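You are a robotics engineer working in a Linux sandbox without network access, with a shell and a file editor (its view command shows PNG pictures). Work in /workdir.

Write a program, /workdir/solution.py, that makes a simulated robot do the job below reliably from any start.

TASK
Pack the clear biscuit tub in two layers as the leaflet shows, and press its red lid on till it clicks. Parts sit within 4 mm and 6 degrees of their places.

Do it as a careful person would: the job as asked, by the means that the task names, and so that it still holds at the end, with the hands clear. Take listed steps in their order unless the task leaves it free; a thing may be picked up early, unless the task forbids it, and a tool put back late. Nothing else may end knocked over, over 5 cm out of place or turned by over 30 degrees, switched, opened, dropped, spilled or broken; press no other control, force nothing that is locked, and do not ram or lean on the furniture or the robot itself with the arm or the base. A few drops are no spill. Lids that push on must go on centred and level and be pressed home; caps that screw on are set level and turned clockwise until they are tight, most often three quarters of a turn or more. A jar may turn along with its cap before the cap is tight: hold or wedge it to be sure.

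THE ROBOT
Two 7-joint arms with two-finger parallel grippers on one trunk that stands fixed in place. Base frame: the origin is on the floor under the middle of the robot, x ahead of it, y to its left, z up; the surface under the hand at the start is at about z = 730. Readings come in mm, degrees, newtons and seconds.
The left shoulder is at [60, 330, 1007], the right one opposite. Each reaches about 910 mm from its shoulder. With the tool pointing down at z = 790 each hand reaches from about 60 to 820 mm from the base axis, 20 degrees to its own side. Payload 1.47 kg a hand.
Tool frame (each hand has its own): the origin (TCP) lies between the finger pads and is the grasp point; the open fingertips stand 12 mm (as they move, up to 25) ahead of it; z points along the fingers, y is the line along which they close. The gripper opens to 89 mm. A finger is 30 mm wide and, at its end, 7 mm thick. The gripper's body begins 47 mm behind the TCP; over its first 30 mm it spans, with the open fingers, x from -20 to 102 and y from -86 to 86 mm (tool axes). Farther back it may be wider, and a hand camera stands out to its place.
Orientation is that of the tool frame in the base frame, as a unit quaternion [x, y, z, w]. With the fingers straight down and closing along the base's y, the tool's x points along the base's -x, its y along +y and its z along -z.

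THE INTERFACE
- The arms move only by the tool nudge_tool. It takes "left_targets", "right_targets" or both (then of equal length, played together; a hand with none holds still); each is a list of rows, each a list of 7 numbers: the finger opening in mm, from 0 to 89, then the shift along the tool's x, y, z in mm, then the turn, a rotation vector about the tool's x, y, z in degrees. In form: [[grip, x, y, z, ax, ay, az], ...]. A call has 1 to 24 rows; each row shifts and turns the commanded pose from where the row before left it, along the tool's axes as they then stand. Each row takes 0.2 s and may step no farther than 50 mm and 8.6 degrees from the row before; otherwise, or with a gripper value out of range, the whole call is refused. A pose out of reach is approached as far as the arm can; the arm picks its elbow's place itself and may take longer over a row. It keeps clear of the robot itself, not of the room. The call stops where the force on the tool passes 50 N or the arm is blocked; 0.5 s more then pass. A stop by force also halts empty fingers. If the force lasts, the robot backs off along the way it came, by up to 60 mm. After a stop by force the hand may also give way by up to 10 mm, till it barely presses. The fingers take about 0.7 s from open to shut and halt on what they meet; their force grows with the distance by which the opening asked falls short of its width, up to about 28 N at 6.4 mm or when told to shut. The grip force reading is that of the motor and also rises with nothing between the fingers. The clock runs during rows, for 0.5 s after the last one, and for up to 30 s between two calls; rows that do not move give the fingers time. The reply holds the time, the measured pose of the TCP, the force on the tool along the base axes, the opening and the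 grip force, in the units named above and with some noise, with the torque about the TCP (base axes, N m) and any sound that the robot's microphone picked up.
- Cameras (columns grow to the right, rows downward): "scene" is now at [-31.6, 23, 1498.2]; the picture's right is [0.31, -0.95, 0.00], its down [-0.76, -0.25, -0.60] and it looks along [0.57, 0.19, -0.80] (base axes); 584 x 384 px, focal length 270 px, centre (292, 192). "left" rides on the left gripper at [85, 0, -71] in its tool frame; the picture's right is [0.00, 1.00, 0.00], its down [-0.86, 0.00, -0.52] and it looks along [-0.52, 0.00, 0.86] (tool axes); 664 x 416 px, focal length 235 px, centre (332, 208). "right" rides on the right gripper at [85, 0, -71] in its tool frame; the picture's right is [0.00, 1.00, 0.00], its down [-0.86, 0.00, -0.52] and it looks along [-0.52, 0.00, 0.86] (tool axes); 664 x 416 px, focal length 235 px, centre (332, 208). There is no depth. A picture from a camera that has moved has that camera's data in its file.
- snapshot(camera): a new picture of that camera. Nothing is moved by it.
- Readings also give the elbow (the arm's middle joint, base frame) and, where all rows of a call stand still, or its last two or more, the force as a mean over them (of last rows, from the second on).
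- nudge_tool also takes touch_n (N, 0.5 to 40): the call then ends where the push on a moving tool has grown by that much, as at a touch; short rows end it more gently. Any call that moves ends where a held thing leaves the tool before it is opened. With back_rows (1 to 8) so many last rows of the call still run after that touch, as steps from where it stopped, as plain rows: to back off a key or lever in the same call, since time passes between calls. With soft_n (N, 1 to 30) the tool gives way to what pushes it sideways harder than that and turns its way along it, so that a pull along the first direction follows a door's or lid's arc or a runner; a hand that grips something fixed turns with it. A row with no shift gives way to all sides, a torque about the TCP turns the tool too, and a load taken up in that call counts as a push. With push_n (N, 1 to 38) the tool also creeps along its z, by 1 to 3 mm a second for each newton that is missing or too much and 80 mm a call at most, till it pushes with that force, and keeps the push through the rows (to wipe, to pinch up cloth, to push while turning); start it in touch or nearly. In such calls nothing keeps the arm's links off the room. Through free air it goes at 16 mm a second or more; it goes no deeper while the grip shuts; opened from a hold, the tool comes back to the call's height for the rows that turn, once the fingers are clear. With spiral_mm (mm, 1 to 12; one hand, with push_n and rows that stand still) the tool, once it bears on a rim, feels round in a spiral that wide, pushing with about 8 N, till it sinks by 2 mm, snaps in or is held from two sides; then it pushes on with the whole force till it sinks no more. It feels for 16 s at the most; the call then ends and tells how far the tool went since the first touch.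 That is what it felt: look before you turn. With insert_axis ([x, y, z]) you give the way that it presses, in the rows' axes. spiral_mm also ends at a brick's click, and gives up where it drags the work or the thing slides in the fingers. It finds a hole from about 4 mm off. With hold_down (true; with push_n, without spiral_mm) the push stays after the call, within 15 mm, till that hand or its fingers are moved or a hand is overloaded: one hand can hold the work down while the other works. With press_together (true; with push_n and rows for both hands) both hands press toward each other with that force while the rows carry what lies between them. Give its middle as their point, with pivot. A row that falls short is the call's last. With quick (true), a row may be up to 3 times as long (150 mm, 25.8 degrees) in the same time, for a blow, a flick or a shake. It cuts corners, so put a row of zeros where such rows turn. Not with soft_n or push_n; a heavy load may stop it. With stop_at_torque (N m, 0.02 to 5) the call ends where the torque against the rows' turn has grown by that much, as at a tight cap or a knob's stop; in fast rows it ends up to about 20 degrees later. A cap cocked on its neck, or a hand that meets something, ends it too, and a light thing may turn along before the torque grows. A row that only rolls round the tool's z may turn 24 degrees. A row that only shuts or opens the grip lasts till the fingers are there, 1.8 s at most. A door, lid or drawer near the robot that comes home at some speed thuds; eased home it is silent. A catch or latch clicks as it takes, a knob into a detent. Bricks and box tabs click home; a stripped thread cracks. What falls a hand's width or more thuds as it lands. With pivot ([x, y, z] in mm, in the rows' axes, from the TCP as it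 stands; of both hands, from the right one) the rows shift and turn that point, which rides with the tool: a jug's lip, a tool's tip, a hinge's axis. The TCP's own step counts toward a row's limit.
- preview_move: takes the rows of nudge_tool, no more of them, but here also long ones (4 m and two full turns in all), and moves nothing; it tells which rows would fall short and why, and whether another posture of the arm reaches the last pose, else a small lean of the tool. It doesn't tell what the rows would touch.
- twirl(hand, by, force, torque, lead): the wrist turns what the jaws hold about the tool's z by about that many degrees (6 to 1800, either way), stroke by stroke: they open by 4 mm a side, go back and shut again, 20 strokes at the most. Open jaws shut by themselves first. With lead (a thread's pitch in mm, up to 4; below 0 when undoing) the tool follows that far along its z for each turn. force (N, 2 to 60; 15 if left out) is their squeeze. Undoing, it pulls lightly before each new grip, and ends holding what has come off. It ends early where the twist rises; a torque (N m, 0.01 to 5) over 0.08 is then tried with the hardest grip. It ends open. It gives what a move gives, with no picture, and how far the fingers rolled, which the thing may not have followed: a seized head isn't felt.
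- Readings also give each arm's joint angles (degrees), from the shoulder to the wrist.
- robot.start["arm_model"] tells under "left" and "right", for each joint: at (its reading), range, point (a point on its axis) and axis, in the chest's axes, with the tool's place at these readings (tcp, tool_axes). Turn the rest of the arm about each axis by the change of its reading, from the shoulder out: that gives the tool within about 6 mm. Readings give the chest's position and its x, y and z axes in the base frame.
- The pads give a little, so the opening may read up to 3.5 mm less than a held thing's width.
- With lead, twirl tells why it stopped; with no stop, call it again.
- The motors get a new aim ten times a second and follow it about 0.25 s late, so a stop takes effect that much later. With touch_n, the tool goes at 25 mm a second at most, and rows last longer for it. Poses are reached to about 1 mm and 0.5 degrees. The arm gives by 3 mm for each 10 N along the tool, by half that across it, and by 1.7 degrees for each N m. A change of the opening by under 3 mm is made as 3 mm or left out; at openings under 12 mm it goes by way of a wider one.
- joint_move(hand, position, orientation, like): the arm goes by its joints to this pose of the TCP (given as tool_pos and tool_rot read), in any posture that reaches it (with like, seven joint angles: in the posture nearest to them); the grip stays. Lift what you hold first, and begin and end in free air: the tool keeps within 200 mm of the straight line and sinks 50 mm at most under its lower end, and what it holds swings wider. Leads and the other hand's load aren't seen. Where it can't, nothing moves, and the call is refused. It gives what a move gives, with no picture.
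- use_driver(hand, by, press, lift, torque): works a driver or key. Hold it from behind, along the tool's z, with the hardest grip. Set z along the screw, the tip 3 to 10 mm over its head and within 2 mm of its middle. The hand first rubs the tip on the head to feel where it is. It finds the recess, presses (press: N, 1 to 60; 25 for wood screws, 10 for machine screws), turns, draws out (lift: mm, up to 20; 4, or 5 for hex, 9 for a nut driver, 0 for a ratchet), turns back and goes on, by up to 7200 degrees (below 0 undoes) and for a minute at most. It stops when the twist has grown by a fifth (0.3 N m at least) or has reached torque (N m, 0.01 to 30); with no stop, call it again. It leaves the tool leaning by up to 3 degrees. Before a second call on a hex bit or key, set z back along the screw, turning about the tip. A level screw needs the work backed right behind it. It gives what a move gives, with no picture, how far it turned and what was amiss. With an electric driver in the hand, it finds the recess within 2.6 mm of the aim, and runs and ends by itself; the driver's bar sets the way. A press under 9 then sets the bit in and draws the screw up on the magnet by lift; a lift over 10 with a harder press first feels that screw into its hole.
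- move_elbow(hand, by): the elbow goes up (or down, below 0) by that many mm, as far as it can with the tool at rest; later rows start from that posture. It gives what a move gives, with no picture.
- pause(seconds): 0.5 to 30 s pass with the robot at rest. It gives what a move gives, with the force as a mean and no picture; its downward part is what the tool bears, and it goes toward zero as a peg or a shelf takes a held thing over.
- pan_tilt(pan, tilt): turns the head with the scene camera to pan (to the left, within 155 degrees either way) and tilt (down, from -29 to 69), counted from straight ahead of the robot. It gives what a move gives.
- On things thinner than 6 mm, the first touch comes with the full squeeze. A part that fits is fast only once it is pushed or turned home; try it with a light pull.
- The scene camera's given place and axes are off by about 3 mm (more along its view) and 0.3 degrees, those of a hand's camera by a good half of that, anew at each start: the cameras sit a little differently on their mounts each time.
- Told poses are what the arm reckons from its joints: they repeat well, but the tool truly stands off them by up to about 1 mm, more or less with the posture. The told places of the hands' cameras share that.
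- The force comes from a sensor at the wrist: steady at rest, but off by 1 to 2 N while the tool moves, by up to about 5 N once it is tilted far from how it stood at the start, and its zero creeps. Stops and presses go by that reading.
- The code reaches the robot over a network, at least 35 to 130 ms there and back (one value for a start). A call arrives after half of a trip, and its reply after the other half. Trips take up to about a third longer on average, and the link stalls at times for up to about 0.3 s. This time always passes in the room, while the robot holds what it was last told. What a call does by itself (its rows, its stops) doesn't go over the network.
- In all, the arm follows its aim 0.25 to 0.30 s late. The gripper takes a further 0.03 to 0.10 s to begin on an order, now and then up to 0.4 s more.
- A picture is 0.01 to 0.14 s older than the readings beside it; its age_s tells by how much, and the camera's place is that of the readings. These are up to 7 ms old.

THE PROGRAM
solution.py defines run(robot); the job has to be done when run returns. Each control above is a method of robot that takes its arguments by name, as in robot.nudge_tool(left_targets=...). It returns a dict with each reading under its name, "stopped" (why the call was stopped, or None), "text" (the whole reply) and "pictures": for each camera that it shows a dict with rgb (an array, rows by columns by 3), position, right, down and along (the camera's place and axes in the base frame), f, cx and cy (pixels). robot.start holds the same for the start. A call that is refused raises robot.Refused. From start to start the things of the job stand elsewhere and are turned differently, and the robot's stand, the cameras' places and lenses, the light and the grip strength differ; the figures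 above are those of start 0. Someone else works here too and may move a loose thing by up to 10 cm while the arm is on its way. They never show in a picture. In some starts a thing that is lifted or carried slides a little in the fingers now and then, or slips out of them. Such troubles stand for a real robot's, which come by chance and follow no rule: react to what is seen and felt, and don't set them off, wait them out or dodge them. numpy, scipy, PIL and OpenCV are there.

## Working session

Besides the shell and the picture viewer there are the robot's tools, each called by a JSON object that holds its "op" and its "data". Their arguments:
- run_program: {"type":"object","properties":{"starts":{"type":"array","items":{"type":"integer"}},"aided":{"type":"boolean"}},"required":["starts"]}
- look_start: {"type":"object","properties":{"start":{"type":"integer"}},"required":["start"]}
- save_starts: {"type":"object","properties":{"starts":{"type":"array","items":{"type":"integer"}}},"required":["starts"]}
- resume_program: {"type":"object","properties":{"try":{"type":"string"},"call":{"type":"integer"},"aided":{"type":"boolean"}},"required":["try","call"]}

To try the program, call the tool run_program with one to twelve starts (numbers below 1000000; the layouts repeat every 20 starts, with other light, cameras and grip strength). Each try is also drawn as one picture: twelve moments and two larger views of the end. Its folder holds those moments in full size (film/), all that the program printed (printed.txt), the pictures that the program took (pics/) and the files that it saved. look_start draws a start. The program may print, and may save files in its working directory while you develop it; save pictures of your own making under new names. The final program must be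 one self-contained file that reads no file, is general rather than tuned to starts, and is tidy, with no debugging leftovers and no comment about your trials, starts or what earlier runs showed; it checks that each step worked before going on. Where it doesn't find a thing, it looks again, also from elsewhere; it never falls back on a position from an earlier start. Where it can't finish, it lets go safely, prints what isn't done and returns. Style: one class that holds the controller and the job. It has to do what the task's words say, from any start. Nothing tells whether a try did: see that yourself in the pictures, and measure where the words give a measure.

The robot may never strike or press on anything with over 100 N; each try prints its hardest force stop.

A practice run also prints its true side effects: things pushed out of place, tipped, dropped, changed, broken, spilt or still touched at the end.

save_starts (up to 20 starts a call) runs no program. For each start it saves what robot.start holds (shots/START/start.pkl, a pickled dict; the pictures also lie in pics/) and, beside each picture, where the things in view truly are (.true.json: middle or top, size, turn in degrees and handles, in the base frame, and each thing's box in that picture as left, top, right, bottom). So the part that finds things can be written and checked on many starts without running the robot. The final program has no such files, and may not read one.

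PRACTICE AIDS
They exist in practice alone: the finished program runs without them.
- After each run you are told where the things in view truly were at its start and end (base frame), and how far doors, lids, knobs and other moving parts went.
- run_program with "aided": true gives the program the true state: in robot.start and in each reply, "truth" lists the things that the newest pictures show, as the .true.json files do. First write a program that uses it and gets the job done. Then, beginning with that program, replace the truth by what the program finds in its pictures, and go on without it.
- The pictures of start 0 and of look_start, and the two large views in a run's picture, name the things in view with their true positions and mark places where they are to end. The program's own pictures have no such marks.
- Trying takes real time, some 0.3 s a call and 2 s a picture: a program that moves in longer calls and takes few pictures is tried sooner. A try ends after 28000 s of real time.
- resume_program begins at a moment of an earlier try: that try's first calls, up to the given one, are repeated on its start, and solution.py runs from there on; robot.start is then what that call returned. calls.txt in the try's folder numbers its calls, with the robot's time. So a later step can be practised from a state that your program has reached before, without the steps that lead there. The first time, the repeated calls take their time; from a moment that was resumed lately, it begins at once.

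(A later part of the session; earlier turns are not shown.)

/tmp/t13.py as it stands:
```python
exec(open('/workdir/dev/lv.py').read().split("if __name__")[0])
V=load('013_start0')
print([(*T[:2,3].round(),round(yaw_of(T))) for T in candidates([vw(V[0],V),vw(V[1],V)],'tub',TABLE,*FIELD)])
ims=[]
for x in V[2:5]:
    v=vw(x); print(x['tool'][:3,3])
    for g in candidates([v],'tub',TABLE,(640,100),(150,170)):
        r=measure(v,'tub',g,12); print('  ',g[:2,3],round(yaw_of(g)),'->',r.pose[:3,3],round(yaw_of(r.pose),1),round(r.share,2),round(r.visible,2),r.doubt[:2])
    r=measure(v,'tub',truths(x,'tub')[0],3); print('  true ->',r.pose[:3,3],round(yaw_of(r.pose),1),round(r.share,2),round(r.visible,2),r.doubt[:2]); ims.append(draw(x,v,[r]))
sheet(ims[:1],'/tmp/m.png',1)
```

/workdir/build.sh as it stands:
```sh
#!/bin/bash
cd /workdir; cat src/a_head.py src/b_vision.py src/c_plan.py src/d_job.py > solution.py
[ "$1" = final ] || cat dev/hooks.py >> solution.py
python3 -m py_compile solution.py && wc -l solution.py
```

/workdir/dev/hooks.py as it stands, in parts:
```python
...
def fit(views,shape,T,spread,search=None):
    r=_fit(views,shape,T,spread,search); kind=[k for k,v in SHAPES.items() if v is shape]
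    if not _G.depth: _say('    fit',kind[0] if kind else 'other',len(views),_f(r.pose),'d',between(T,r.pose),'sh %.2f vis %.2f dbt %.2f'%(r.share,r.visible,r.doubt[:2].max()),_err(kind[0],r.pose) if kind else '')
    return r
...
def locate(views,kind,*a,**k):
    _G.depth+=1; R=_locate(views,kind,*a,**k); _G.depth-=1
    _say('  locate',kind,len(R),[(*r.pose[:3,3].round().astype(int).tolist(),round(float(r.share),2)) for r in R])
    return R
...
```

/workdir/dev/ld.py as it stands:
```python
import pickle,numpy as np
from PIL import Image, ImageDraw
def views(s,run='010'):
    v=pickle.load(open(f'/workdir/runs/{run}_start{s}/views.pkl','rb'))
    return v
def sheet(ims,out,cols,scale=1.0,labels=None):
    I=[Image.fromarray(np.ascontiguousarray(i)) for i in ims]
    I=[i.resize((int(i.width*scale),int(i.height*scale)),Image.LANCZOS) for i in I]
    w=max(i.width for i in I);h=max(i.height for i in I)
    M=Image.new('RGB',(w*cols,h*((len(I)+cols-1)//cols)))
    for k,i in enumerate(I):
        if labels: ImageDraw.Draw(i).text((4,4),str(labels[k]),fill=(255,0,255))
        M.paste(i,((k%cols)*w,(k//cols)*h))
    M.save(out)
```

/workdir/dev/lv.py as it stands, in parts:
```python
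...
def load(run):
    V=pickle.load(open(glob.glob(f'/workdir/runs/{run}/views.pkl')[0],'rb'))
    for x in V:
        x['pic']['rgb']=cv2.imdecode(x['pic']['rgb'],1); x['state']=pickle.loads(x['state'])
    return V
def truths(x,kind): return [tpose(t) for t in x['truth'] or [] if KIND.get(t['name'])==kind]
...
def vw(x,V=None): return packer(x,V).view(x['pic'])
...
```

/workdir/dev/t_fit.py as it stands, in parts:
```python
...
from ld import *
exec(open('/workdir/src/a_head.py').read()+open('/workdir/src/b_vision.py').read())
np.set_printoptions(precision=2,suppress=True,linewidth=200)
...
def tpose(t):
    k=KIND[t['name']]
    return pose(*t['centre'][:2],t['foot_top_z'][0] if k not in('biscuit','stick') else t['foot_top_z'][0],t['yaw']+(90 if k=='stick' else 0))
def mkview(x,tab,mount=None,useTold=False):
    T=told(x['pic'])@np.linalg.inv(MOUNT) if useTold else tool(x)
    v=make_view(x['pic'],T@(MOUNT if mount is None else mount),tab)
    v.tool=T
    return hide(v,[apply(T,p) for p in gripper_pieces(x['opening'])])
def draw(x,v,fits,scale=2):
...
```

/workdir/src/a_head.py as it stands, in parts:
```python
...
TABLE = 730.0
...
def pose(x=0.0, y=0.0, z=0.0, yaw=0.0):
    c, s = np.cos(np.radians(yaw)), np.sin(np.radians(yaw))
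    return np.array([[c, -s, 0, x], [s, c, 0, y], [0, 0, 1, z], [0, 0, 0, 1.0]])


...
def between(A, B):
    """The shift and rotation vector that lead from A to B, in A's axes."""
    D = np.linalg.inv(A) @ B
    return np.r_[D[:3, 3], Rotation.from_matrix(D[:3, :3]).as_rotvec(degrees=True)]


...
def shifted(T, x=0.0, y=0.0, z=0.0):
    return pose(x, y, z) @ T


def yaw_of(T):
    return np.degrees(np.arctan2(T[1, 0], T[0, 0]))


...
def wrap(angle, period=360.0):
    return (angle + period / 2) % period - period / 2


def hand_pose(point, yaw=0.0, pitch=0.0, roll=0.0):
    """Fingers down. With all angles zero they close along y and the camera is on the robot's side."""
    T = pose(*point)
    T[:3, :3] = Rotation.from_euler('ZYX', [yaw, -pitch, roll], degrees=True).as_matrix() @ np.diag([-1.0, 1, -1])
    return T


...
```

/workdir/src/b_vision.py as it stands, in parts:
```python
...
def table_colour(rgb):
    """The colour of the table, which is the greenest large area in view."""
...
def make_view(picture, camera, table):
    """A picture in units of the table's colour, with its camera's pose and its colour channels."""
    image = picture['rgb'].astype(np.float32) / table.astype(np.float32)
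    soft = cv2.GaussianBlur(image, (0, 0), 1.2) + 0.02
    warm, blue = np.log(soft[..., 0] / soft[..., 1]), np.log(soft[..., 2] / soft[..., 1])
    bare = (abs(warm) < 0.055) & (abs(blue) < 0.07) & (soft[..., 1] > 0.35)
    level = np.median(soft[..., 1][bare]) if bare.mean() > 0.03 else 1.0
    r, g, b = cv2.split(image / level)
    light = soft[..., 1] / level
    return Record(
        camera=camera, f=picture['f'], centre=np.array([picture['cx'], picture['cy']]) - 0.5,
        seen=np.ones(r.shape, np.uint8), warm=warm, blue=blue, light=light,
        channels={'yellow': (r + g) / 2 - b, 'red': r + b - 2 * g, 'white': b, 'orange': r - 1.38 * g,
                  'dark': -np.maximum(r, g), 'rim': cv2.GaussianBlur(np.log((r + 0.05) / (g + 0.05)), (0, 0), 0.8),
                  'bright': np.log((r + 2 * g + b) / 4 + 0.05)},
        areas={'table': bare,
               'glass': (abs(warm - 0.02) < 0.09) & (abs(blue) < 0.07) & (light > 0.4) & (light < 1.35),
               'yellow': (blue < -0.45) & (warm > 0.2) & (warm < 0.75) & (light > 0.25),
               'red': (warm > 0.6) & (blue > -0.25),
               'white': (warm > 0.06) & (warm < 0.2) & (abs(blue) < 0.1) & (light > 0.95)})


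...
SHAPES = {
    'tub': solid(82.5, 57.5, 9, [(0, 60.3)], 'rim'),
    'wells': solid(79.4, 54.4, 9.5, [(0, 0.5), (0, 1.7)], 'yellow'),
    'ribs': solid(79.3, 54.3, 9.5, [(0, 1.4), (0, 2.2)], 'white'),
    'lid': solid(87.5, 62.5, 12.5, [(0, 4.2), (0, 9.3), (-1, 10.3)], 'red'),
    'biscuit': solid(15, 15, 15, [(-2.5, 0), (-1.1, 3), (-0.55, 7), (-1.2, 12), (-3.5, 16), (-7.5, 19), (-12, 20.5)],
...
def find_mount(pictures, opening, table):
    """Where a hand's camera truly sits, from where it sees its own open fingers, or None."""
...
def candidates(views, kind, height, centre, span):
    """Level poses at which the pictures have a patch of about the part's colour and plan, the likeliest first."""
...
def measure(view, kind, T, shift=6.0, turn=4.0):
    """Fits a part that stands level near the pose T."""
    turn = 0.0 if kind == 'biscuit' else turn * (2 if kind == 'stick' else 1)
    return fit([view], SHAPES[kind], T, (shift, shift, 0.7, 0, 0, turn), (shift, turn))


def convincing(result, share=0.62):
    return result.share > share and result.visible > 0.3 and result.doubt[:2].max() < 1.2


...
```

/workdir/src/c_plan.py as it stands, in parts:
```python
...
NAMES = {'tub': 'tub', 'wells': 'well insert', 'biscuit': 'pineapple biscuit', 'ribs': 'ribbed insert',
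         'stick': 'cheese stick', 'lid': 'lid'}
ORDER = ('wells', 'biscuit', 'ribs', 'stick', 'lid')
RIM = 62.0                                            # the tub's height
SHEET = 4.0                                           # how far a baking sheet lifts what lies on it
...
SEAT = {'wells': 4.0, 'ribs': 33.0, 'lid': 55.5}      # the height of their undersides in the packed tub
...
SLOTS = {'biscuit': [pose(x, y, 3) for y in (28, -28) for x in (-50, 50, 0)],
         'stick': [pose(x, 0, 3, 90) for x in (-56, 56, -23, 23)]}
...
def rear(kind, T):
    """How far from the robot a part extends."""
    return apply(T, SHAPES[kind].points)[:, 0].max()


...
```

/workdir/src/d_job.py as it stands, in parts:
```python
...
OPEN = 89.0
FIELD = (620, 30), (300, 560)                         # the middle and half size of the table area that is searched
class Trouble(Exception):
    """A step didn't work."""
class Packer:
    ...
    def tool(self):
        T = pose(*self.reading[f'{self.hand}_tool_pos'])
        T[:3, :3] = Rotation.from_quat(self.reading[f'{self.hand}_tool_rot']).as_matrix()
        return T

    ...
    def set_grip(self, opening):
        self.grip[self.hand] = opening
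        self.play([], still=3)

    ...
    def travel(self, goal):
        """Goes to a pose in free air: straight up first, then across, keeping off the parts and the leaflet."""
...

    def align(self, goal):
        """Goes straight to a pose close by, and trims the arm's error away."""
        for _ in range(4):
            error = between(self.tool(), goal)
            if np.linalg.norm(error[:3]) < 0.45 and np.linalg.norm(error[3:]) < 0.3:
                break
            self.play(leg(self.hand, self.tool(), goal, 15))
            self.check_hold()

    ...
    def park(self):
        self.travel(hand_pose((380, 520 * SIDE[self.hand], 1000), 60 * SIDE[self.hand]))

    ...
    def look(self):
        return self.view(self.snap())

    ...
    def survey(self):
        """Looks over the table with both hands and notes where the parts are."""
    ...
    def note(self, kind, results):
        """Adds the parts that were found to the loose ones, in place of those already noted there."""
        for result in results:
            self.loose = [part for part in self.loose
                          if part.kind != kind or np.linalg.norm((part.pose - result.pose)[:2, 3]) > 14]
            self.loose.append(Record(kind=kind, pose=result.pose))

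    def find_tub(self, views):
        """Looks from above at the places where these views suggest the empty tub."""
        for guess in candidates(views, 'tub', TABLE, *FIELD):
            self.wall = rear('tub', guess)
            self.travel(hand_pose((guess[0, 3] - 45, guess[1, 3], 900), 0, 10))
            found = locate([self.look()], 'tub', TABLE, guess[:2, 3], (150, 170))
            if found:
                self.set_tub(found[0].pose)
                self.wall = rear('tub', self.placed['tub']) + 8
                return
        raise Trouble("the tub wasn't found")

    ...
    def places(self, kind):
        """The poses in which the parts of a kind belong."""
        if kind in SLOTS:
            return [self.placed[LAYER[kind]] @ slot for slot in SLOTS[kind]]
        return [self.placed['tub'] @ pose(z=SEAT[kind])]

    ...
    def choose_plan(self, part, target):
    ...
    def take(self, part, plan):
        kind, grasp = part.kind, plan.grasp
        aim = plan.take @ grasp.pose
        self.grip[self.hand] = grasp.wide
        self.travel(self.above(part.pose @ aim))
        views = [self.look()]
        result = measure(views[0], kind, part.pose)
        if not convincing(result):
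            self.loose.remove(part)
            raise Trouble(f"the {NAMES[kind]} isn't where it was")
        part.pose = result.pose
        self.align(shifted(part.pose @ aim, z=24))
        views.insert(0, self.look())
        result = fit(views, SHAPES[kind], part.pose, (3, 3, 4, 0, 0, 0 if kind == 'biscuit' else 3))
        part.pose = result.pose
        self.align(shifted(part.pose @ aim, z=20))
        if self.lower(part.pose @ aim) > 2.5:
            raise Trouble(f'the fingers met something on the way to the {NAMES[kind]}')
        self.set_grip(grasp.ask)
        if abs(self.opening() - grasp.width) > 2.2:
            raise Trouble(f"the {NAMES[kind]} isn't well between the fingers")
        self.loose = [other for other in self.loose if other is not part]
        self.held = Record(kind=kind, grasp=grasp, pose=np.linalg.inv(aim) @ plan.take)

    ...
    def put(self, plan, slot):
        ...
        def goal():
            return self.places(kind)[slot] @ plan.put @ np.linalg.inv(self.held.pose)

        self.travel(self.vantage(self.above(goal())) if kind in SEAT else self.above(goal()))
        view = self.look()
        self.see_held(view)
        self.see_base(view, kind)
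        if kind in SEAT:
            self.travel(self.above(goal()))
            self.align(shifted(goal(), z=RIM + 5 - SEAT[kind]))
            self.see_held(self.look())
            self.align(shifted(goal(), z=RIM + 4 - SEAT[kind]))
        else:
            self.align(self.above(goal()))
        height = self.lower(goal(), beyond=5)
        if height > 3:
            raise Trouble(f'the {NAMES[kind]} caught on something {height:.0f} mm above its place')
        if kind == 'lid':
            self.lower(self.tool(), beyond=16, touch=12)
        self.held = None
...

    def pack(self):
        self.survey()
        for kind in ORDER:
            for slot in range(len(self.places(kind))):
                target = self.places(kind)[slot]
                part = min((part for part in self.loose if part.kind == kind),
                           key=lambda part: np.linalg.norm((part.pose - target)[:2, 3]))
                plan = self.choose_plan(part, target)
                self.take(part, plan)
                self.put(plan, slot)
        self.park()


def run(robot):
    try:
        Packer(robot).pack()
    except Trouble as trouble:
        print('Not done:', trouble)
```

View /tmp/m.png

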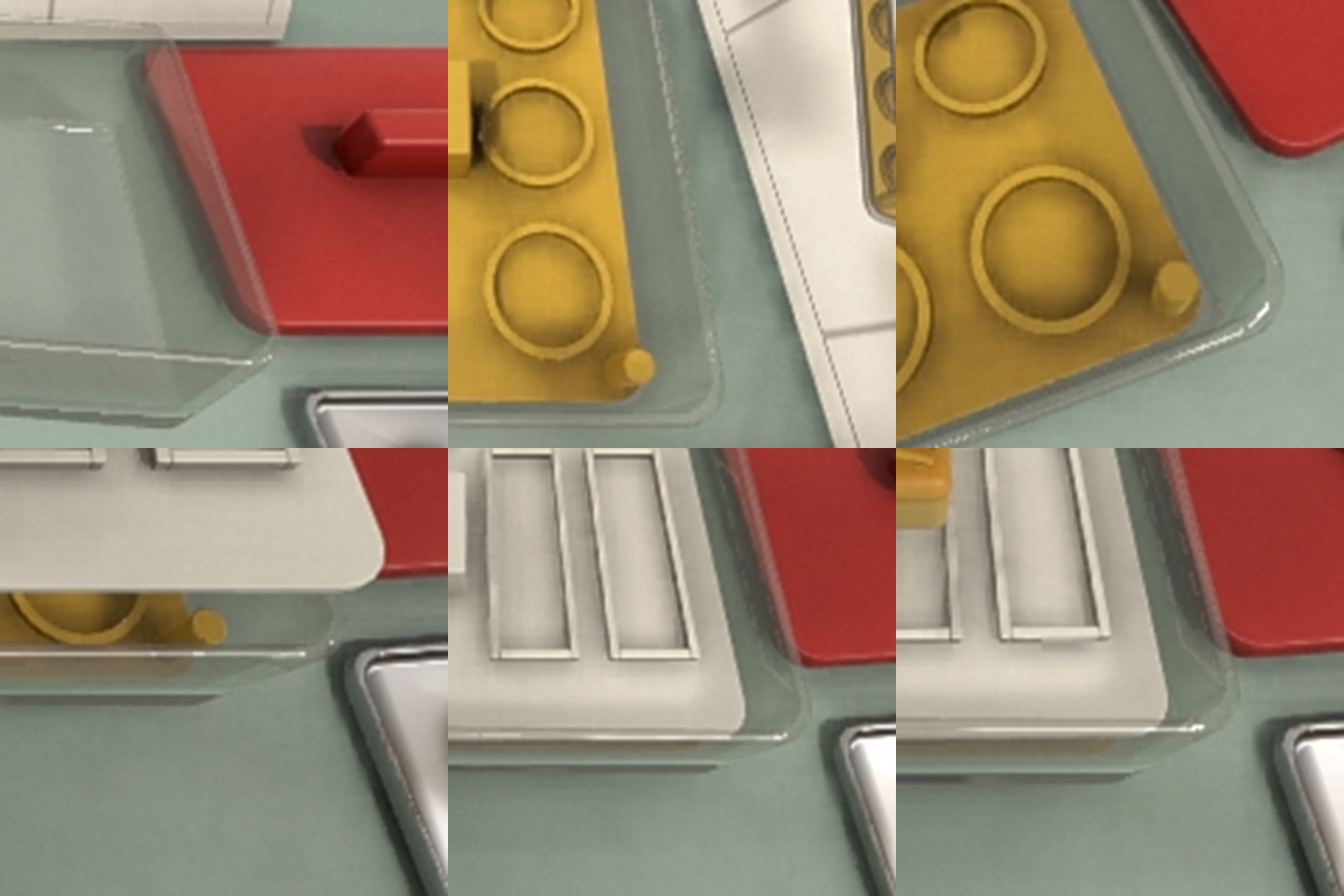

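```bash
cd /workdir && cat > /tmp/t15.py <<'E'
exec(open('/workdir/dev/t_fit.py').read())
import os
if not os.path.exists('/tmp/tubviews.pkl'):
    D=[]
    for run,ss in (('010',(1,2,3,4,8,10,13,19)),('012',(20,21,24,26,35,38))):
        for s in ss:
            V=views(s,run); P=[x for x in V if x['hand']=='left']; tab=table_colour(P[0]['pic']['rgb'])
            M=find_mount([x['pic'] for x in P[:3]],88.8,tab)
            T=[tpose(t) for x in P for t in x['truth'] if t['name']=='biscuit tub'][0]
            D.append((s,tab,M,T,[x for x in P if x['tag']=='tub']))
    pickle.dump(D,open('/tmp/tubviews.pkl','wb'))
D=pickle.load(open('/tmp/tubviews.pkl','rb'))
def pale(v,x,tab,w0,b0,kb,eps):
    im=x['pic']['rgb'].astype(np.float32)/tab.astype(np.float32)+0.05
    w=np.log(im[...,0]/im[...,1]); b=np.log(im[...,2]/im[...,1])
    w=cv2.GaussianBlur(w,(0,0),0.8); b=cv2.GaussianBlur(b,(0,0),0.8)
    v.channels['rim']=-np.sqrt((w-w0)**2+kb*(b-b0)**2+eps**2)
for name,f in (('old',None),('pale',(0.13,0.04,0.3,0.01)),('pale2',(0.2,0.04,0.3,0.01)),('pale3',(0.16,0.0,1,0.02))):
    E=[];S=[];A=[]
    for s,tab,M,T,X in D[8:]:
        e=[]
        for x in X:
            v=mkview(x,tab,M)
            if f: pale(v,x,tab,*f)
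            r=measure(v,'tub',T@pose(1.5,-1,0,0.5),3,1.5)
            if r.visible>0.4: e.append([*(r.pose-T)[:2,3],wrap(yaw_of(r.pose)-yaw_of(T))]); S.append(r.share)
        e=np.array(e); E+=list(e-np.median(e,0)); A+=list(e)
    print(name,len(E),np.std(E,0),np.abs(E).max(0),np.mean(A,0),np.percentile(S,(0,10,50)))
E
python3 /tmp/t15.py
```

```text
Traceback (most recent call last):
  File "/tmp/t15.py", line 23, in <module>
    v=mkview(x,tab,M)
  File "<string>", line 14, in mkview
  File "<string>", line 9, in tool
IndexError: only integers, slices (`:`), ellipsis (`...`), numpy.newaxis (`None`) and integer or boolean arrays are valid indices
```

```bash
cd /workdir && sed -i 's/for s,tab,M,T,X in D\[8:\]:/for s,tab,M,T,XX in D[8:]:/; s/for x in X:/for x in XX:/' /tmp/t15.py && python3 - <<'E'
import pickle
D=pickle.load(open('/tmp/tubviews.pkl','rb'))
print([(d[0],d[2] is None,len(d[4])) for d in D])
E
sed -n 9,9p dev/t_fit.py; grep -n "x=" /tmp/t15.py; python3 /tmp/t15.py
```

```text
[(21, False, 4), (21, False, 4), (21, False, 4), (21, False, 4), (21, False, 4), (21, False, 4), (21, False, 4), (24, False, 4), (24, False, 4), (24, False, 4), (24, False, 4), (24, False, 4), (24, False, 4), (24, False, 4), (35, False, 4), (35, False, 4), (35, False, 4), (35, False, 4), (35, False, 4), (35, False, 4), (35, False, 4), (38, False, 4), (38, False, 4), (38, False, 4), (38, False, 4), (38, False, 4), (38, False, 4), (38, False, 4), (26, False, 4), (26, False, 4), (26, False, 4), (26, False, 4), (26, False, 4), (26, False, 4), (26, False, 4), (20, False, 4), (20, False, 4), (20, False, 4), (20, False, 4), (20, False, 4), (20, False, 4), (20, False, 4)]
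    T=np.eye(4); T[:3,:3]=Rotation.from_quat(x['rot']).as_matrix(); T[:3,3]=x['pos']; return TTraceback (most recent call last):
  File "/tmp/t15.py", line 23, in <module>
    v=mkview(x,tab,M)
  File "<string>", line 14, in mkview
  File "<string>", line 9, in tool
IndexError: only integers, slices (`:`), ellipsis (`...`), numpy.newaxis (`None`) and integer or boolean arrays are valid indices
```

```bash
cd /workdir && sed -i 's#/tmp/tubviews.pkl#/tmp/tubviews2.pkl#g' /tmp/t15.py && python3 /tmp/t15.py
```

```text
old 42 [0.43 0.66 0.08] [2.44 2.55 0.21] [-0.13  0.18 -0.03] [0.71 0.77 0.89]
pale 42 [0.22 0.65 0.06] [0.82 2.52 0.19] [-0.19  0.19 -0.03] [0.79 0.81 0.92]
pale2 42 [0.22 0.65 0.07] [0.82 2.56 0.2 ] [-0.19  0.19 -0.02] [0.79 0.8  0.91]
pale3 42 [0.22 0.64 0.07] [0.82 2.55 0.21] [-0.19  0.19 -0.03] [0.8  0.82 0.93]
```

```bash
cd /workdir && python3 - <<'E'
s=open('src/b_vision.py').read()
s=s.replace("""    light = soft[..., 1] / level
""","""    light = soft[..., 1] / level
    tints = [cv2.GaussianBlur(np.log((channel + 0.05) / (g + 0.05)), (0, 0), 0.8) for channel in (r, b)]
""").replace("""'dark': -np.maximum(r, g), 'rim': cv2.GaussianBlur(np.log((r + 0.05) / (g + 0.05)), (0, 0), 0.8),""","""'dark': -np.maximum(r, g), 'rim': -np.hypot(tints[0] - 0.16, tints[1]),""")
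open('src/b_vision.py','w').write(s)
E
cat > /tmp/t16.py <<'E'
exec(open('/workdir/dev/t_fit.py').read())
D=pickle.load(open('/tmp/tubviews2.pkl','rb')); ims=[]
for s,tab,M,T,XX in D[8:]:
    e=[]
    for x in XX:
        v=mkview(x,tab,M)
        r=measure(v,'tub',T@pose(1.5,-1,0,0.5),3,1.5); e.append([*(r.pose-T)[:2,3],r.visible,r.share]); x['r']=(v,r)
    e=np.array(e); m=np.median(e[:,:2],0)
    print(s,' '.join('%.1f,%.1f'%tuple(a[:2]-m) for a in e))
    for a,x in zip(e,XX):
        if abs(a[:2]-m).max()>1.2: ims.append(draw(x,x['r'][0],[x['r'][1]]))
sheet(ims[:4],'/tmp/m.png',2,0.6)
E
python3 /tmp/t16.py
```

```text
20 0.0,-0.2 -0.0,-0.2 0.2,-0.8 0.0,0.7 -0.2,0.2 -0.1,0.3 0.0,0.0
21 -0.2,0.3 0.1,0.4 -0.0,0.0 -0.2,-1.1 0.0,0.1 0.1,-0.2 0.1,-0.1
24 0.1,0.0 0.2,0.3 -0.1,-0.3 -0.1,-1.2 0.0,-0.1 -0.1,0.2 0.0,0.1
26 -0.3,0.1 -0.4,-0.1 0.2,-0.4 0.5,-2.4 0.0,0.2 0.0,0.0 -0.1,0.2
35 -0.1,0.0 -0.1,0.2 0.3,-0.3 0.0,0.1 0.4,-0.3 0.8,-0.5 -0.3,0.1
38 0.3,-0.2 0.4,0.2 0.0,0.0 -0.0,-2.5 -0.1,-0.5 -0.1,0.2 0.0,0.1
```

View /tmp/m.png

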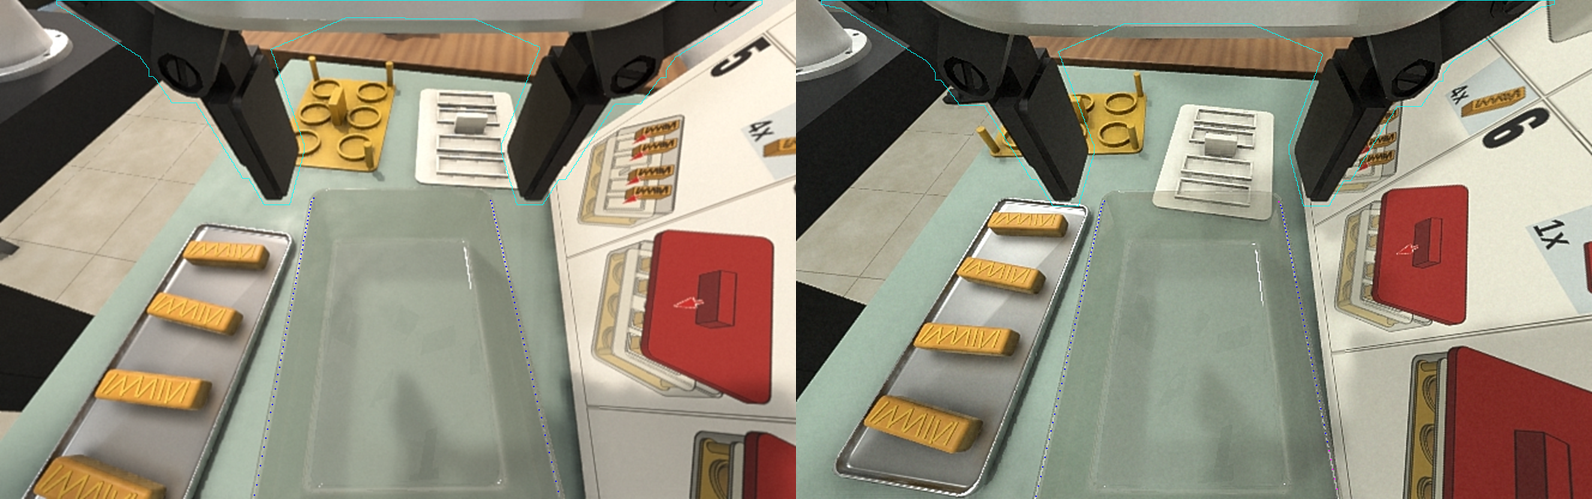

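```bash
cd /workdir && python3 /tmp/t13.py | grep -v "^   \[6[567]" ; python3 - <<'E'
s=open('/workdir/src/d_job.py').read()
s=s.replace("""        for guess in candidates(views, 'tub', TABLE, *FIELD):
            self.wall = rear('tub', guess)
""","""        farthest = max((part.pose[0, 3] for part in self.loose), default=FIELD[0][0]) + 80
        for guess in candidates(views, 'tub', TABLE, *FIELD):
            if guess[0, 3] > farthest:
                continue
            self.wall = rear('tub', guess)
""")
open('/workdir/src/d_job.py','w').write(s)
E
./build.sh
```

```text
[(np.float64(656.0), np.float64(115.0), 0), (np.float64(632.0), np.float64(88.0), 84), (np.float64(653.0), np.float64(85.0), 0), (np.float64(911.0), np.float64(-215.0), 93), (np.float64(653.0), np.float64(49.0), 0), (np.float64(911.0), np.float64(-167.0), 87)]
[611.3 115.5 899.1]
   [631.  89.] 87 -> [632.97  87.93 729.61] 85.6 0.74 1.0 [0.14 0.14]
   [631.  71.] 87 -> [631.46  68.94 729.79] 85.7 0.52 1.0 [0.21 0.21]
  true -> [632.97  87.93 729.61] -94.4 0.74 1.0 [0.14 0.14]
[586.4  87.8 900.5]
   [631.  89.] 87 -> [632.51  87.78 729.72] 85.5 0.55 1.0 [0.32 0.28]
   [631.  62.] 87 -> [630.32  61.58 729.99] 85.6 0.44 1.0 [0.3  0.31]
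  true -> [632.52  87.8  729.69] -94.5 0.55 1.0 [0.31 0.27]
[608.6  85.1 899.9]
   [631.  89.] 87 -> [632.62  87.95 729.67] 85.7 0.57 1.0 [0.22 0.17]
   [631.  62.] 87 -> [630.5   61.56 729.99] 85.8 0.49 1.0 [0.25 0.22]
  true -> [632.62  87.95 729.67] -94.3 0.57 1.0 [0.22 0.17]
975 solution.py
```

{"op": "run_program", "data": {"starts": [0], "aided": true}}

```text
start 0: the program ran to its end; ended at 205 s after 132 calls; force stops 0; side effects: none; picture: runs/014_start0/film.png
truly, at the start (base frame, mm): biscuit tub middle [633.0, 88.0, 761.0], turned -94.0 degrees; well insert middle [490.0, 411.0, 744.0], turned 70.0 degrees; ribbed insert middle [660.0, 334.0, 741.0], turned -90.0 degrees; pineapple biscuit middle [545.0, -61.0, 745.0], turned 90.0 degrees; pineapple biscuit middle [546.0, -120.0, 745.0], turned 130.0 degrees; pineapple biscuit middle [546.0, -179.0, 745.0], turned 170.0 degrees; pineapple biscuit middle [487.0, -61.0, 745.0], turned -150.0 degrees; pineapple biscuit middle [487.0, -120.0, 745.0], turned -110.0 degrees; pineapple biscuit middle [487.0, -179.0, 745.0], turned -70.0 degrees; cheese stick middle [496.0, 229.0, 741.0], turned -95.0 degrees; cheese stick middle [488.0, 183.0, 741.0], turned -104.0 degrees; cheese stick middle [480.0, 136.0, 741.0], turned -97.0 degrees; cheese stick middle [472.0, 90.0, 741.0], turned -106.0 degrees; tub lid middle [660.0, -105.0, 747.0], turned -90.0 degrees; cheese stick sheet middle [484.0, 159.0, 734.0], turned -100.0 degrees; biscuit sheet middle [516.0, -120.0, 734.0], turned -90.0 degrees
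truly, at the end (base frame, mm): biscuit tub middle [632.0, 88.0, 761.0], turned -94.0 degrees; well insert middle [632.0, 90.0, 748.0], turned 86.0 degrees; pineapple biscuit middle [509.0, -103.0, 745.0], turned 169.0 degrees; pineapple biscuit middle [608.0, 141.0, 748.0], turned 20.0 degrees; pineapple biscuit middle [487.0, -179.0, 745.0], turned -70.0 degrees; cheese stick middle [480.0, 136.0, 741.0], turned -97.0 degrees; cheese stick middle [472.0, 90.0, 741.0], turned -106.0 degrees; tub lid middle [660.0, -105.0, 747.0], turned -90.0 degrees; biscuit sheet middle [516.0, -120.0, 734.0], turned -90.0 degrees; barrel cap middle [550.0, -385.0, 737.0], turned 90.0 degrees; press barrel middle [650.0, -395.0, 780.0], turned 90.0 degrees; chilled dough roll middle [487.0, -595.0, 759.0], turned 90.0 degrees; six-sided end ring middle [485.0, -480.0, 738.0], turned -90.0 degrees; saucer middle [487.0, -595.0, 736.0], turned 90.0 degrees; plunger knob middle [572.0, -480.0, 744.0], turned 90.0 degrees; plunger middle [650.0, -480.0, 776.0], turned 90.0 degrees
T 126 the pineapple biscuit isn't well between the fingers
Not done: the pineapple biscuit isn't well between the fingers
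calls 126 pics 26 real 171 robot 204.8 click False
```

```bash
cd /workdir && tail -n +10 runs/014_start0/dev.log | cut -c1-200 | sed 's/  */ /g'
```

```text
7 snap 2 l [614.4 113.2 899. ] [0.2 9.9 0.3]
7 locate tub 1 [(633, 88, 730, 0.75)]
7 can_reach True
7 choose_plan == wells [491.4 412.2 730.3] left w10 take [70.3 0. 0. ] put [85.7 -0. 0. ] cost 0.5
9 snap 3 l [491.1 411.2 831. ] [70. -0.1 -0.1]
9 fit wells 1 [490.4 411.3 729.9] y70.2 t0.0 d [-1.2 0.6 -0.3 -0. -0. -0. ] sh 0.96 vis 0.80 dbt 0.09 ERR [ 0.4 0.3 -0.1] 0.2 tilt 0
13 align [-0.3 0. 0.1 -0.4 0.1 -0.2]
14 snap 4 l [490.3 411. 788.9] [70.1 0.1 -0.4]
14 fit wells 2 [490.5 410.9 730.2] y70.3 t0.0 d [-0.3 -0.2 0.2 -0. -0. 0. ] sh 0.96 vis 0.81 dbt 0.08 ERR [ 0.5 -0.1 0.2] 0.3 tilt 0
18 align [-0.2 -0.2 0.7 -0. -0.2 0.2]
19 lower h 0.1 xy [-0.5 -0.1] F [-0.1, 0.1, -0.1] M [-0.01, -0.02, 0.01]
20 set_grip 0.0 -> 10.1 27.8
22 snap 5 l [647. 102.4 841.4] [85.6 -0.1 -0.3]
22 fit wells 1 [647.3 102.1 806.2] y85.7 t0.4 d [-0.2 -0.1 -0.3 0.3 0.3 0.1] sh 0.96 vis 0.79 dbt 0.71 ERR [-0.7 -0.9 1.2] -0.3 tilt 1
22 fit tub 1 [631.7 86.9 730.1] y-94.4 t0.0 d [ 1.3 -0.7 0.1 0. 0. -0.1] sh 0.84 vis 0.63 dbt 0.20 ERR [-1.3 -1.1 0.1] -0.4 tilt 0
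24 align [-0.1 -0.3 -0.1 -0.2 -0.2 0. ]
25 snap 6 l [631.1 86.8 832.1] [85.5 0.1 -0.6]
25 fit wells 1 [631.4 86.7 796.9] y85.6 t0.7 d [ 0. 0.1 0. -0.4 -0. -0. ] sh 0.96 vis 0.79 dbt 0.70 ERR [ 0.4 -1.3 0.9] -0.4 tilt 1
29 align [-0.1 0.2 0.6 -0.1 0.2 0. ]
30 ! nudge_tool [631.9 87.4 769.5] F [0.1, 0.2, 0.6] M [0.07, 0.05, 0.01] open 10.1 stopped in row 18 (left hand): the force on the tool changed by as much as was asked; the commanded pose now l 
30 lower h 0.3 xy [0.1 0.5] F [0.1, 0.2, 0.6] M [0.07, 0.05, 0.01]
31 set_grip 15.0 -> 15.1 0.1
33 snap 7 l [631.6 87. 830.7] [85.5 0.2 0. ]
33 fit wells 1 [631.3 87.9 734.1] y-94.4 t0.0 d [-0.9 -0.5 0.1 -0. 0. 0.1] sh 0.94 vis 0.84 dbt 0.09 ERR [-0.7 -0.1 0.1] -0.4 tilt 0
33 can_reach True
33 choose_plan == biscuit [547. -61. 733.9] left w28 take [ 0. 20. -0.] put [35.6 20. 0. ] cost 9.2
35 snap 8 l [538.8 -61.3 835.2] [ 0.1 20. -0. ]
35 fit biscuit 1 [545.1 -61.8 734.2] y-0.0 t0.0 d [-2. -0.8 0.3 0. -0. -0. ] sh 0.96 vis 1.00 dbt 0.55 ERR [ 0.1 -0.8 0.2] tilt 0
36 align [-0.1 -0.2 0.2 -0.2 0. -0.2]
37 snap 9 l [537. -61.6 788. ] [-0.2 20. -0.1]
37 fit biscuit 2 [544. -61.8 735.5] y-0.0 t0.0 d [-1. 0.1 1.3 0. -0. -0. ] sh 0.84 vis 1.00 dbt 0.46 ERR [-1. -0.8 1.5] tilt 0
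40 align [-0.2 -0.3 0.3 -0.1 -0.1 0. ]
41 lower h 0.1 xy [ 0.3 -0.6] F [-0.1, 0.0, -0.1] M [0.01, -0.03, 0.02]
42 set_grip 25.0 -> 28.8 12.7
44 snap 10 l [656.7 131.3 836.1] [35.4 20.1 0.2]
44 fit wells 1 [632.3 88.3 733.7] y-94.5 t0.0 d [-0.5 1. -0.3 -0. 0. -0.2] sh 0.94 vis 0.68 dbt 0.11 ERR [ 0.3 0.3 -0.3] -0.5 tilt 0
45 align [ 0.2 0.3 0.2 -0.2 0. 0.2]
46 ! nudge_tool [657.7 130.9 769.1] F [0.0, 0.0, 0.7] M [-0.02, 0.01, 0.0] open 28.8 stopped in row 17 (left hand): the force on the tool changed by as much as was asked; the commanded pose now l 
46 lower h 2.8 xy [-0. -0.5] F [0.0, 0.0, 0.7] M [-0.02, 0.01, 0.0]
47 set_grip 33.5 -> 33.6 0.1
49 snap 11 l [658.1 131.1 834. ] [35.6 20.1 0.1]
49 fit wells 1 [632.4 88.6 733.9] y-94.3 t0.0 d [-0.3 0.1 0.2 0. 0. 0.2] sh 0.92 vis 0.68 dbt 0.11 ERR [ 0.4 -0.4 -0.1] -0.3 tilt 0
49 can_reach True
49 choose_plan == biscuit [ 547.1 -120.2 733.9] left w28 take [ 0. -0. -8.] put [-14.3 -0. -8. ] cost 4.4
51 snap 12 l [ 546.1 -116.6 834.2] [-0. -0.1 -8. ]
51 fit biscuit 1 [ 545.3 -120.8 734. ] y0.0 t0.0 d [-1.8 -0.6 0.1 -0. -0. -0. ] sh 0.98 vis 1.00 dbt 0.38 ERR [-0.7 -0.8 -0. ] tilt 0
53 align [ 0.2 0.1 -0.3 -0. -0.1 0. ]
54 snap 13 l [ 545.5 -117.9 787.7] [-0. -0.1 -8. ]
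54 fit biscuit 2 [ 544.7 -120.7 735. ] y0.0 t0.0 d [-0.6 0.1 1.1 -0. -0. 0. ] sh 0.91 vis 1.00 dbt 0.43 ERR [-1.3 -0.7 1. ] tilt 0
57 align [ 0.1 0.1 -0.3 -0. -0.1 0. ]
58 lower h 0.3 xy [-0. 0.1] F [0.0, 0.1, 0.1] M [0.01, -0.01, 0.0]
59 set_grip 25.0 -> 28.8 13.1
61 snap 14 l [657.4 39.1 836.5] [-14.1 0.3 -8.1]
61 fit wells 1 [632.4 88.2 734.4] y-94.4 t0.0 d [ 0.4 0. 0.5 0. 0. -0.1] sh 0.94 vis 0.99 dbt 0.10 ERR [ 0.4 -0.8 0.4] -0.4 tilt 0
65 align [ 0. 0.2 0.3 -0.1 0.3 0.2]
66 ! nudge_tool [657. 39.7 769.9] F [0.6, 0.0, 0.5] M [0.0, 0.03, 0.0] open 28.8 stopped in row 18 (left hand): the force on the tool changed by as much as was asked; the commanded pose now l 
66 lower h 2.4 xy [-0.3 0.5] F [0.6, 0.0, 0.5] M [0.0, 0.03, 0.0]
67 set_grip 33.5 -> 33.6 0.1
69 snap 15 l [657. 39.6 833.1] [-14.6 -0.4 -7.9]
69 fit wells 1 [632.7 88.5 734.3] y-94.3 t0.0 d [-0.4 0.3 -0.1 0. 0. 0.1] sh 0.94 vis 1.00 dbt 0.10 ERR [ 0.7 -0.5 0.3] -0.3 tilt 0
69 can_reach True
69 choose_plan == biscuit [487.9 -61.4 733.9] left w28 take [ 0. -0. -0.] put [0.7 0. 0. ] cost 0.0
71 snap 16 l [487.8 -61.4 830.8] [0.2 0. 0.1]
71 fit biscuit 1 [486.6 -61.9 733.9] y0.0 t0.0 d [-1.3 -0.5 0. -0. -0. -0. ] sh 0.96 vis 1.00 dbt 0.40 ERR [-0.4 -0.9 -0.1] tilt 0
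75 align [-0.7 0.4 0.9 0.1 -0.1 -0.2]
76 snap 17 l [485.9 -62.3 789.1] [-0.2 -0.1 0.1]
76 fit biscuit 2 [486. -61.9 735. ] y0.0 t0.0 d [-0.6 -0. 1. -0. -0. 0. ] sh 0.87 vis 1.00 dbt 0.48 ERR [-1. -0.9 1. ] tilt 0
80 align [-0.1 -0.1 0.2 0.1 -0. 0.3]
81 lower h -0.2 xy [-0. 0.2] F [0.0, 0.0, 0.0] M [0.01, 0.0, 0.01]
82 set_grip 25.0 -> 28.8 10.5
84 snap 18 l [660.2 86.9 835.7] [ 1.1 -0.1 -0.1]
84 fit wells 1 [632.4 89. 734.1] y-94.2 t0.0 d [-0.5 -0.4 -0.2 0. 0. 0.1] sh 0.94 vis 0.97 dbt 0.10 ERR [0.4 0. 0.1] -0.2 tilt 0
88 align [-0.3 0.2 0.3 -0.1 -0.1 -0.3]
89 ! nudge_tool [660.9 87.3 767.4] F [0.3, 0.2, 0.2] M [-0.02, 0.0, 0.0] open 28.8 stopped in row 19 (left hand): the force on the tool changed by as much as was asked; the commanded pose now l 
89 lower h 0.0 xy [0.6 0.3] F [0.3, 0.2, 0.2] M [-0.02, 0.0, 0.0]
90 set_grip 33.5 -> 33.6 0.0
92 snap 19 l [660.4 87.1 830.7] [1.1 0. 0.3]
92 fit wells 1 [632.7 88.7 734.3] y-94.2 t0.0 d [ 0.3 0.3 0.1 0. 0. -0. ] sh 0.94 vis 1.00 dbt 0.09 ERR [-0.3 -0.3 0.3] -0.2 tilt 0
92 can_reach True
92 choose_plan == biscuit [ 488.2 -120.4 733.9] left w28 take [-0. 20. 0.] put [130.8 20. -0. ] cost 9.7
94 snap 20 l [ 479.8 -119.1 835. ] [-0. 19.9 -0.5]
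94 fit biscuit 1 [ 487.8 -120.8 734.1] y0.0 t0.0 d [-0.4 -0.5 0.2 -0. -0. -0. ] sh 0.89 vis 1.00 dbt 0.60 ERR [ 0.8 -0.8 0.1] tilt 0
98 align [-0.2 0.1 0.7 0.1 0.2 -0.2]
99 snap 21 l [ 479.5 -120.9 788.3] [-0.3 20.2 0.2]
99 fit biscuit 2 [ 486.9 -120.9 735.1] y0.0 t0.0 d [-0.9 -0.1 1. -0. -0. -0. ] sh 0.67 vis 1.00 dbt 0.54 ERR [-0.1 -0.9 1.1] tilt 0
103 align [ 0.3 0.5 -0.4 -0.1 -0.3 0.1]
104 lower h 0.2 xy [-0.2 -0.2] F [0.0, 0.2, 0.2] M [-0.01, -0.01, 0.0]
105 set_grip 25.0 -> 28.8 13.0
107 snap 22 l [613.4 134. 835.7] [130.7 20. -0. ]
107 fit wells 1 [631.8 88.3 734.3] y-94.2 t0.0 d [ 0.5 -0.9 0. -0. 0. -0. ] sh 0.91 vis 0.66 dbt 0.13 ERR [-1.2 -0.7 0.3] -0.2 tilt 0
111 align [ 0.4 -0. 1. -0. 0.1 -0.1]
112 ! nudge_tool [613.4 134.3 769.1] F [0.1, 0.2, 0.3] M [-0.07, -0.04, 0.01] open 28.8 stopped in row 18 (left hand): the force on the tool changed by as much as was asked; the commanded pose now l
112 lower h 2.2 xy [ 0.8 -0. ] F [0.1, 0.2, 0.3] M [-0.07, -0.04, 0.01]
113 set_grip 33.5 -> 33.6 0.0
115 snap 23 l [612.5 134.8 834.3] [130.7 20. -0. ]
115 fit wells 1 [630.8 88.9 734.4] y-94.2 t0.0 d [-0.5 -1. 0.1 -0. 0. 0. ] sh 0.87 vis 0.66 dbt 0.13 ERR [-1.2 -1.1 0.4] -0.2 tilt 0
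115 can_reach True
115 choose_plan == biscuit [ 547.7 -179.3 733.9] left w28 take [35. -0. -8.] put [ 5.8 0. -8. ] cost 4.8
117 snap 24 l [ 546.7 -176.4 833.7] [35.5 0.1 -8.2]
117 fit biscuit 1 [ 545.9 -179.5 734.1] y0.0 t0.0 d [-1.7 -0.2 0.2 0. -0. -0. ] sh 0.94 vis 1.00 dbt 0.36 ERR [-0.1 -0.5 0.1] tilt 0
119 align [-0.1 -0.1 0.1 -0.1 -0. 0. ]
120 snap 25 l [ 544. -176.9 788.2] [35. -0. -8.1]
120 fit biscuit 2 [ 545.4 -179.7 735.1] y0.0 t0.0 d [-0.5 -0.2 1. 0. -0. -0. ] sh 0.47 vis 1.00 dbt 0.63 ERR [58.4 -0.7 1.1] tilt 0
124 align [-0.6 -0.2 0.7 -0.2 -0. 0. ]
125 lower h -0.5 xy [0.1 0.2] F [0.1, 0.2, 0.1] M [-0.01, 0.02, 0.0]
126 set_grip 25.0 -> 24.7 0.0
126 TROUBLE the pineapple biscuit isn't well between the fingers
```

```bash
cd /workdir && cat > /tmp/t17.py <<'E'
exec(open('/workdir/dev/lv.py').read().split("if __name__")[0])
V=load('014_start0')
print([t for t in V[8]['truth'] if t['name']=='pineapple biscuit'][0])
ims=[]
for i in (17,21,25,14,22,23):
    x=V[i]; v=vw(x); T=min(truths(x,'biscuit'),key=lambda T:np.linalg.norm(T[:3,3]-x['tool'][:3,3]))
    r=fit([v],SHAPES['biscuit'],T,(2,2,.5,0,0,0)); ims.append(draw(x,v,[r])[200:640,440:880])
sheet(ims,'/tmp/m.png',3,1)
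E
python3 /tmp/t17.py
```

```text
{'name': 'pineapple biscuit', 'centre': [545.0, -61.0, 745.0], 'size': [30.0, 30.0, 21.0], 'yaw': 90.0, 'tilt': 0, 'foot_top_z': [734.0, 755.0]}
```

View /tmp/m.png

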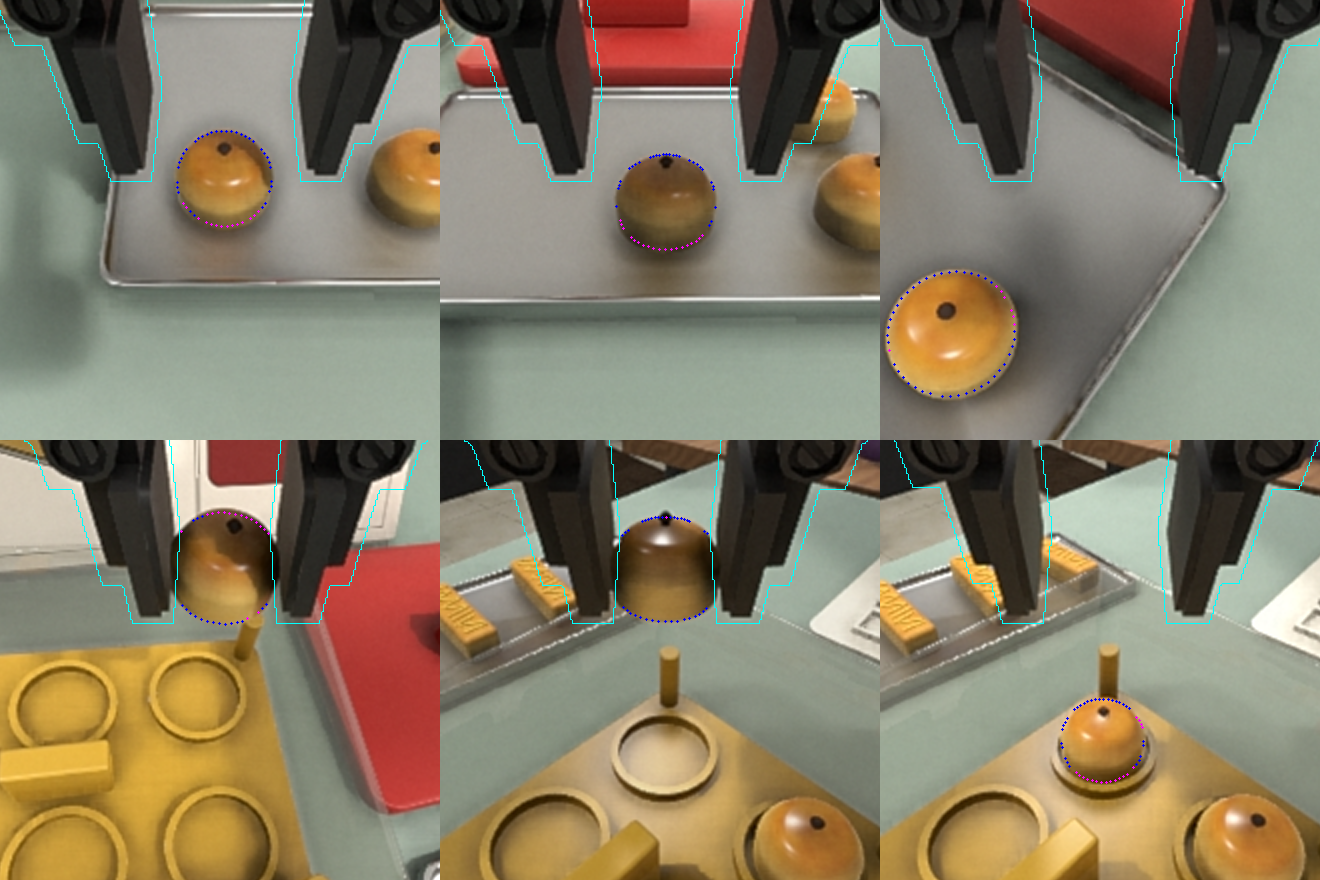

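```bash
cd /workdir && python3 - <<'E'
s=open('/workdir/src/d_job.py').read()
s=s.replace('''    def align(self, goal):
        """Goes straight to a pose close by, and trims the arm's error away."""
        for _ in range(4):
            error = between(self.tool(), goal)
            if np.linalg.norm(error[:3]) < 0.45 and np.linalg.norm(error[3:]) < 0.3:
                break
''','''    def align(self, goal, within=0.7):
        """Goes straight to a pose close by, and trims the arm's error away."""
        for _ in range(4):
            shift, turn = (goal - self.tool())[:3, 3], between(self.tool(), goal)[3:]
            if np.linalg.norm(shift * (1, 1, 0.3)) < within and np.linalg.norm(turn) < 0.8 * within:
                break
''')
s=s.replace("self.align(shifted(goal(), z=RIM + 4 - SEAT[kind]))","self.align(shifted(goal(), z=RIM + 4 - SEAT[kind]), 0.4)")
s=s.replace("self.align(shifted(goal(), z=RIM + 5 - SEAT[kind]))","self.align(shifted(goal(), z=RIM + 5 - SEAT[kind]), 1.5)")
s=s.replace("self.align(shifted(part.pose @ aim, z=24))","self.align(shifted(part.pose @ aim, z=24), 2)")
s=s.replace('''        part.pose = result.pose
        self.align(shifted(part.pose @ aim, z=20))
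''','''        if not convincing(measure(views[0], kind, part.pose, 2, 1), 0.35):
            self.loose = [other for other in self.loose if other is not part]
            raise Trouble(f"the {NAMES[kind]} isn't where it was")
        part.pose = result.pose
        self.align(shifted(part.pose @ aim, z=22))
''')
s=s.replace("""            self.loose.remove(part)
""","""            self.loose = [other for other in self.loose if other is not part]
""")
old=s[s.index("    def pack(self):"):s.index("def run(robot)")]
s=s.replace(old,'''    def open_slots(self, kind):
        if kind in SLOTS:
            return [slot for slot in range(len(SLOTS[kind])) if slot not in self.filled[kind]]
        return [] if kind in self.placed else [0]

    def missing(self, kind):
        return len(self.open_slots(kind)) - sum(part.kind == kind for part in self.loose)

    def search(self, kind, near):
        """Looks for lost parts round a point, from ever farther off."""
        for x, y, z in ((-20, 0, 900), (-40, 0, 1000), (-60, 120, 960), (-60, -120, 960)):
            self.grip[self.hand] = OPEN
            self.travel(hand_pose((min(near[0] + x, 560), near[1] + y, z), 0, 0))
            self.note(kind, locate([self.look()], kind, TABLE + (SHEET if kind in SLOTS else 0), near, (170, 170)))
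            if self.missing(kind) <= 0:
                return

    def pack(self):
        self.survey()
        for kind in ORDER:
            for _ in range(len(self.open_slots(kind)) + 3):
                if not self.open_slots(kind):
                    break
                slot = self.open_slots(kind)[0]
                target = self.places(kind)[slot]
                part = min((part for part in self.loose if part.kind == kind),
                           key=lambda part: np.linalg.norm((part.pose - target)[:2, 3]))
                try:
                    plan = self.choose_plan(part, target)
                    self.take(part, plan)
                    self.put(plan, slot)
                except Trouble:
                    if self.held:
                        raise
                    self.loose = [other for other in self.loose if other is not part]
                    self.set_grip(plan.grasp.wide)
                    self.search(kind, self.tool()[:2, 3])
                    if self.missing(kind) > 0:
                        raise
        self.park()


''')
open('/workdir/src/d_job.py','w').write(s)
E
./build.sh
```

```text
1007 solution.py
```

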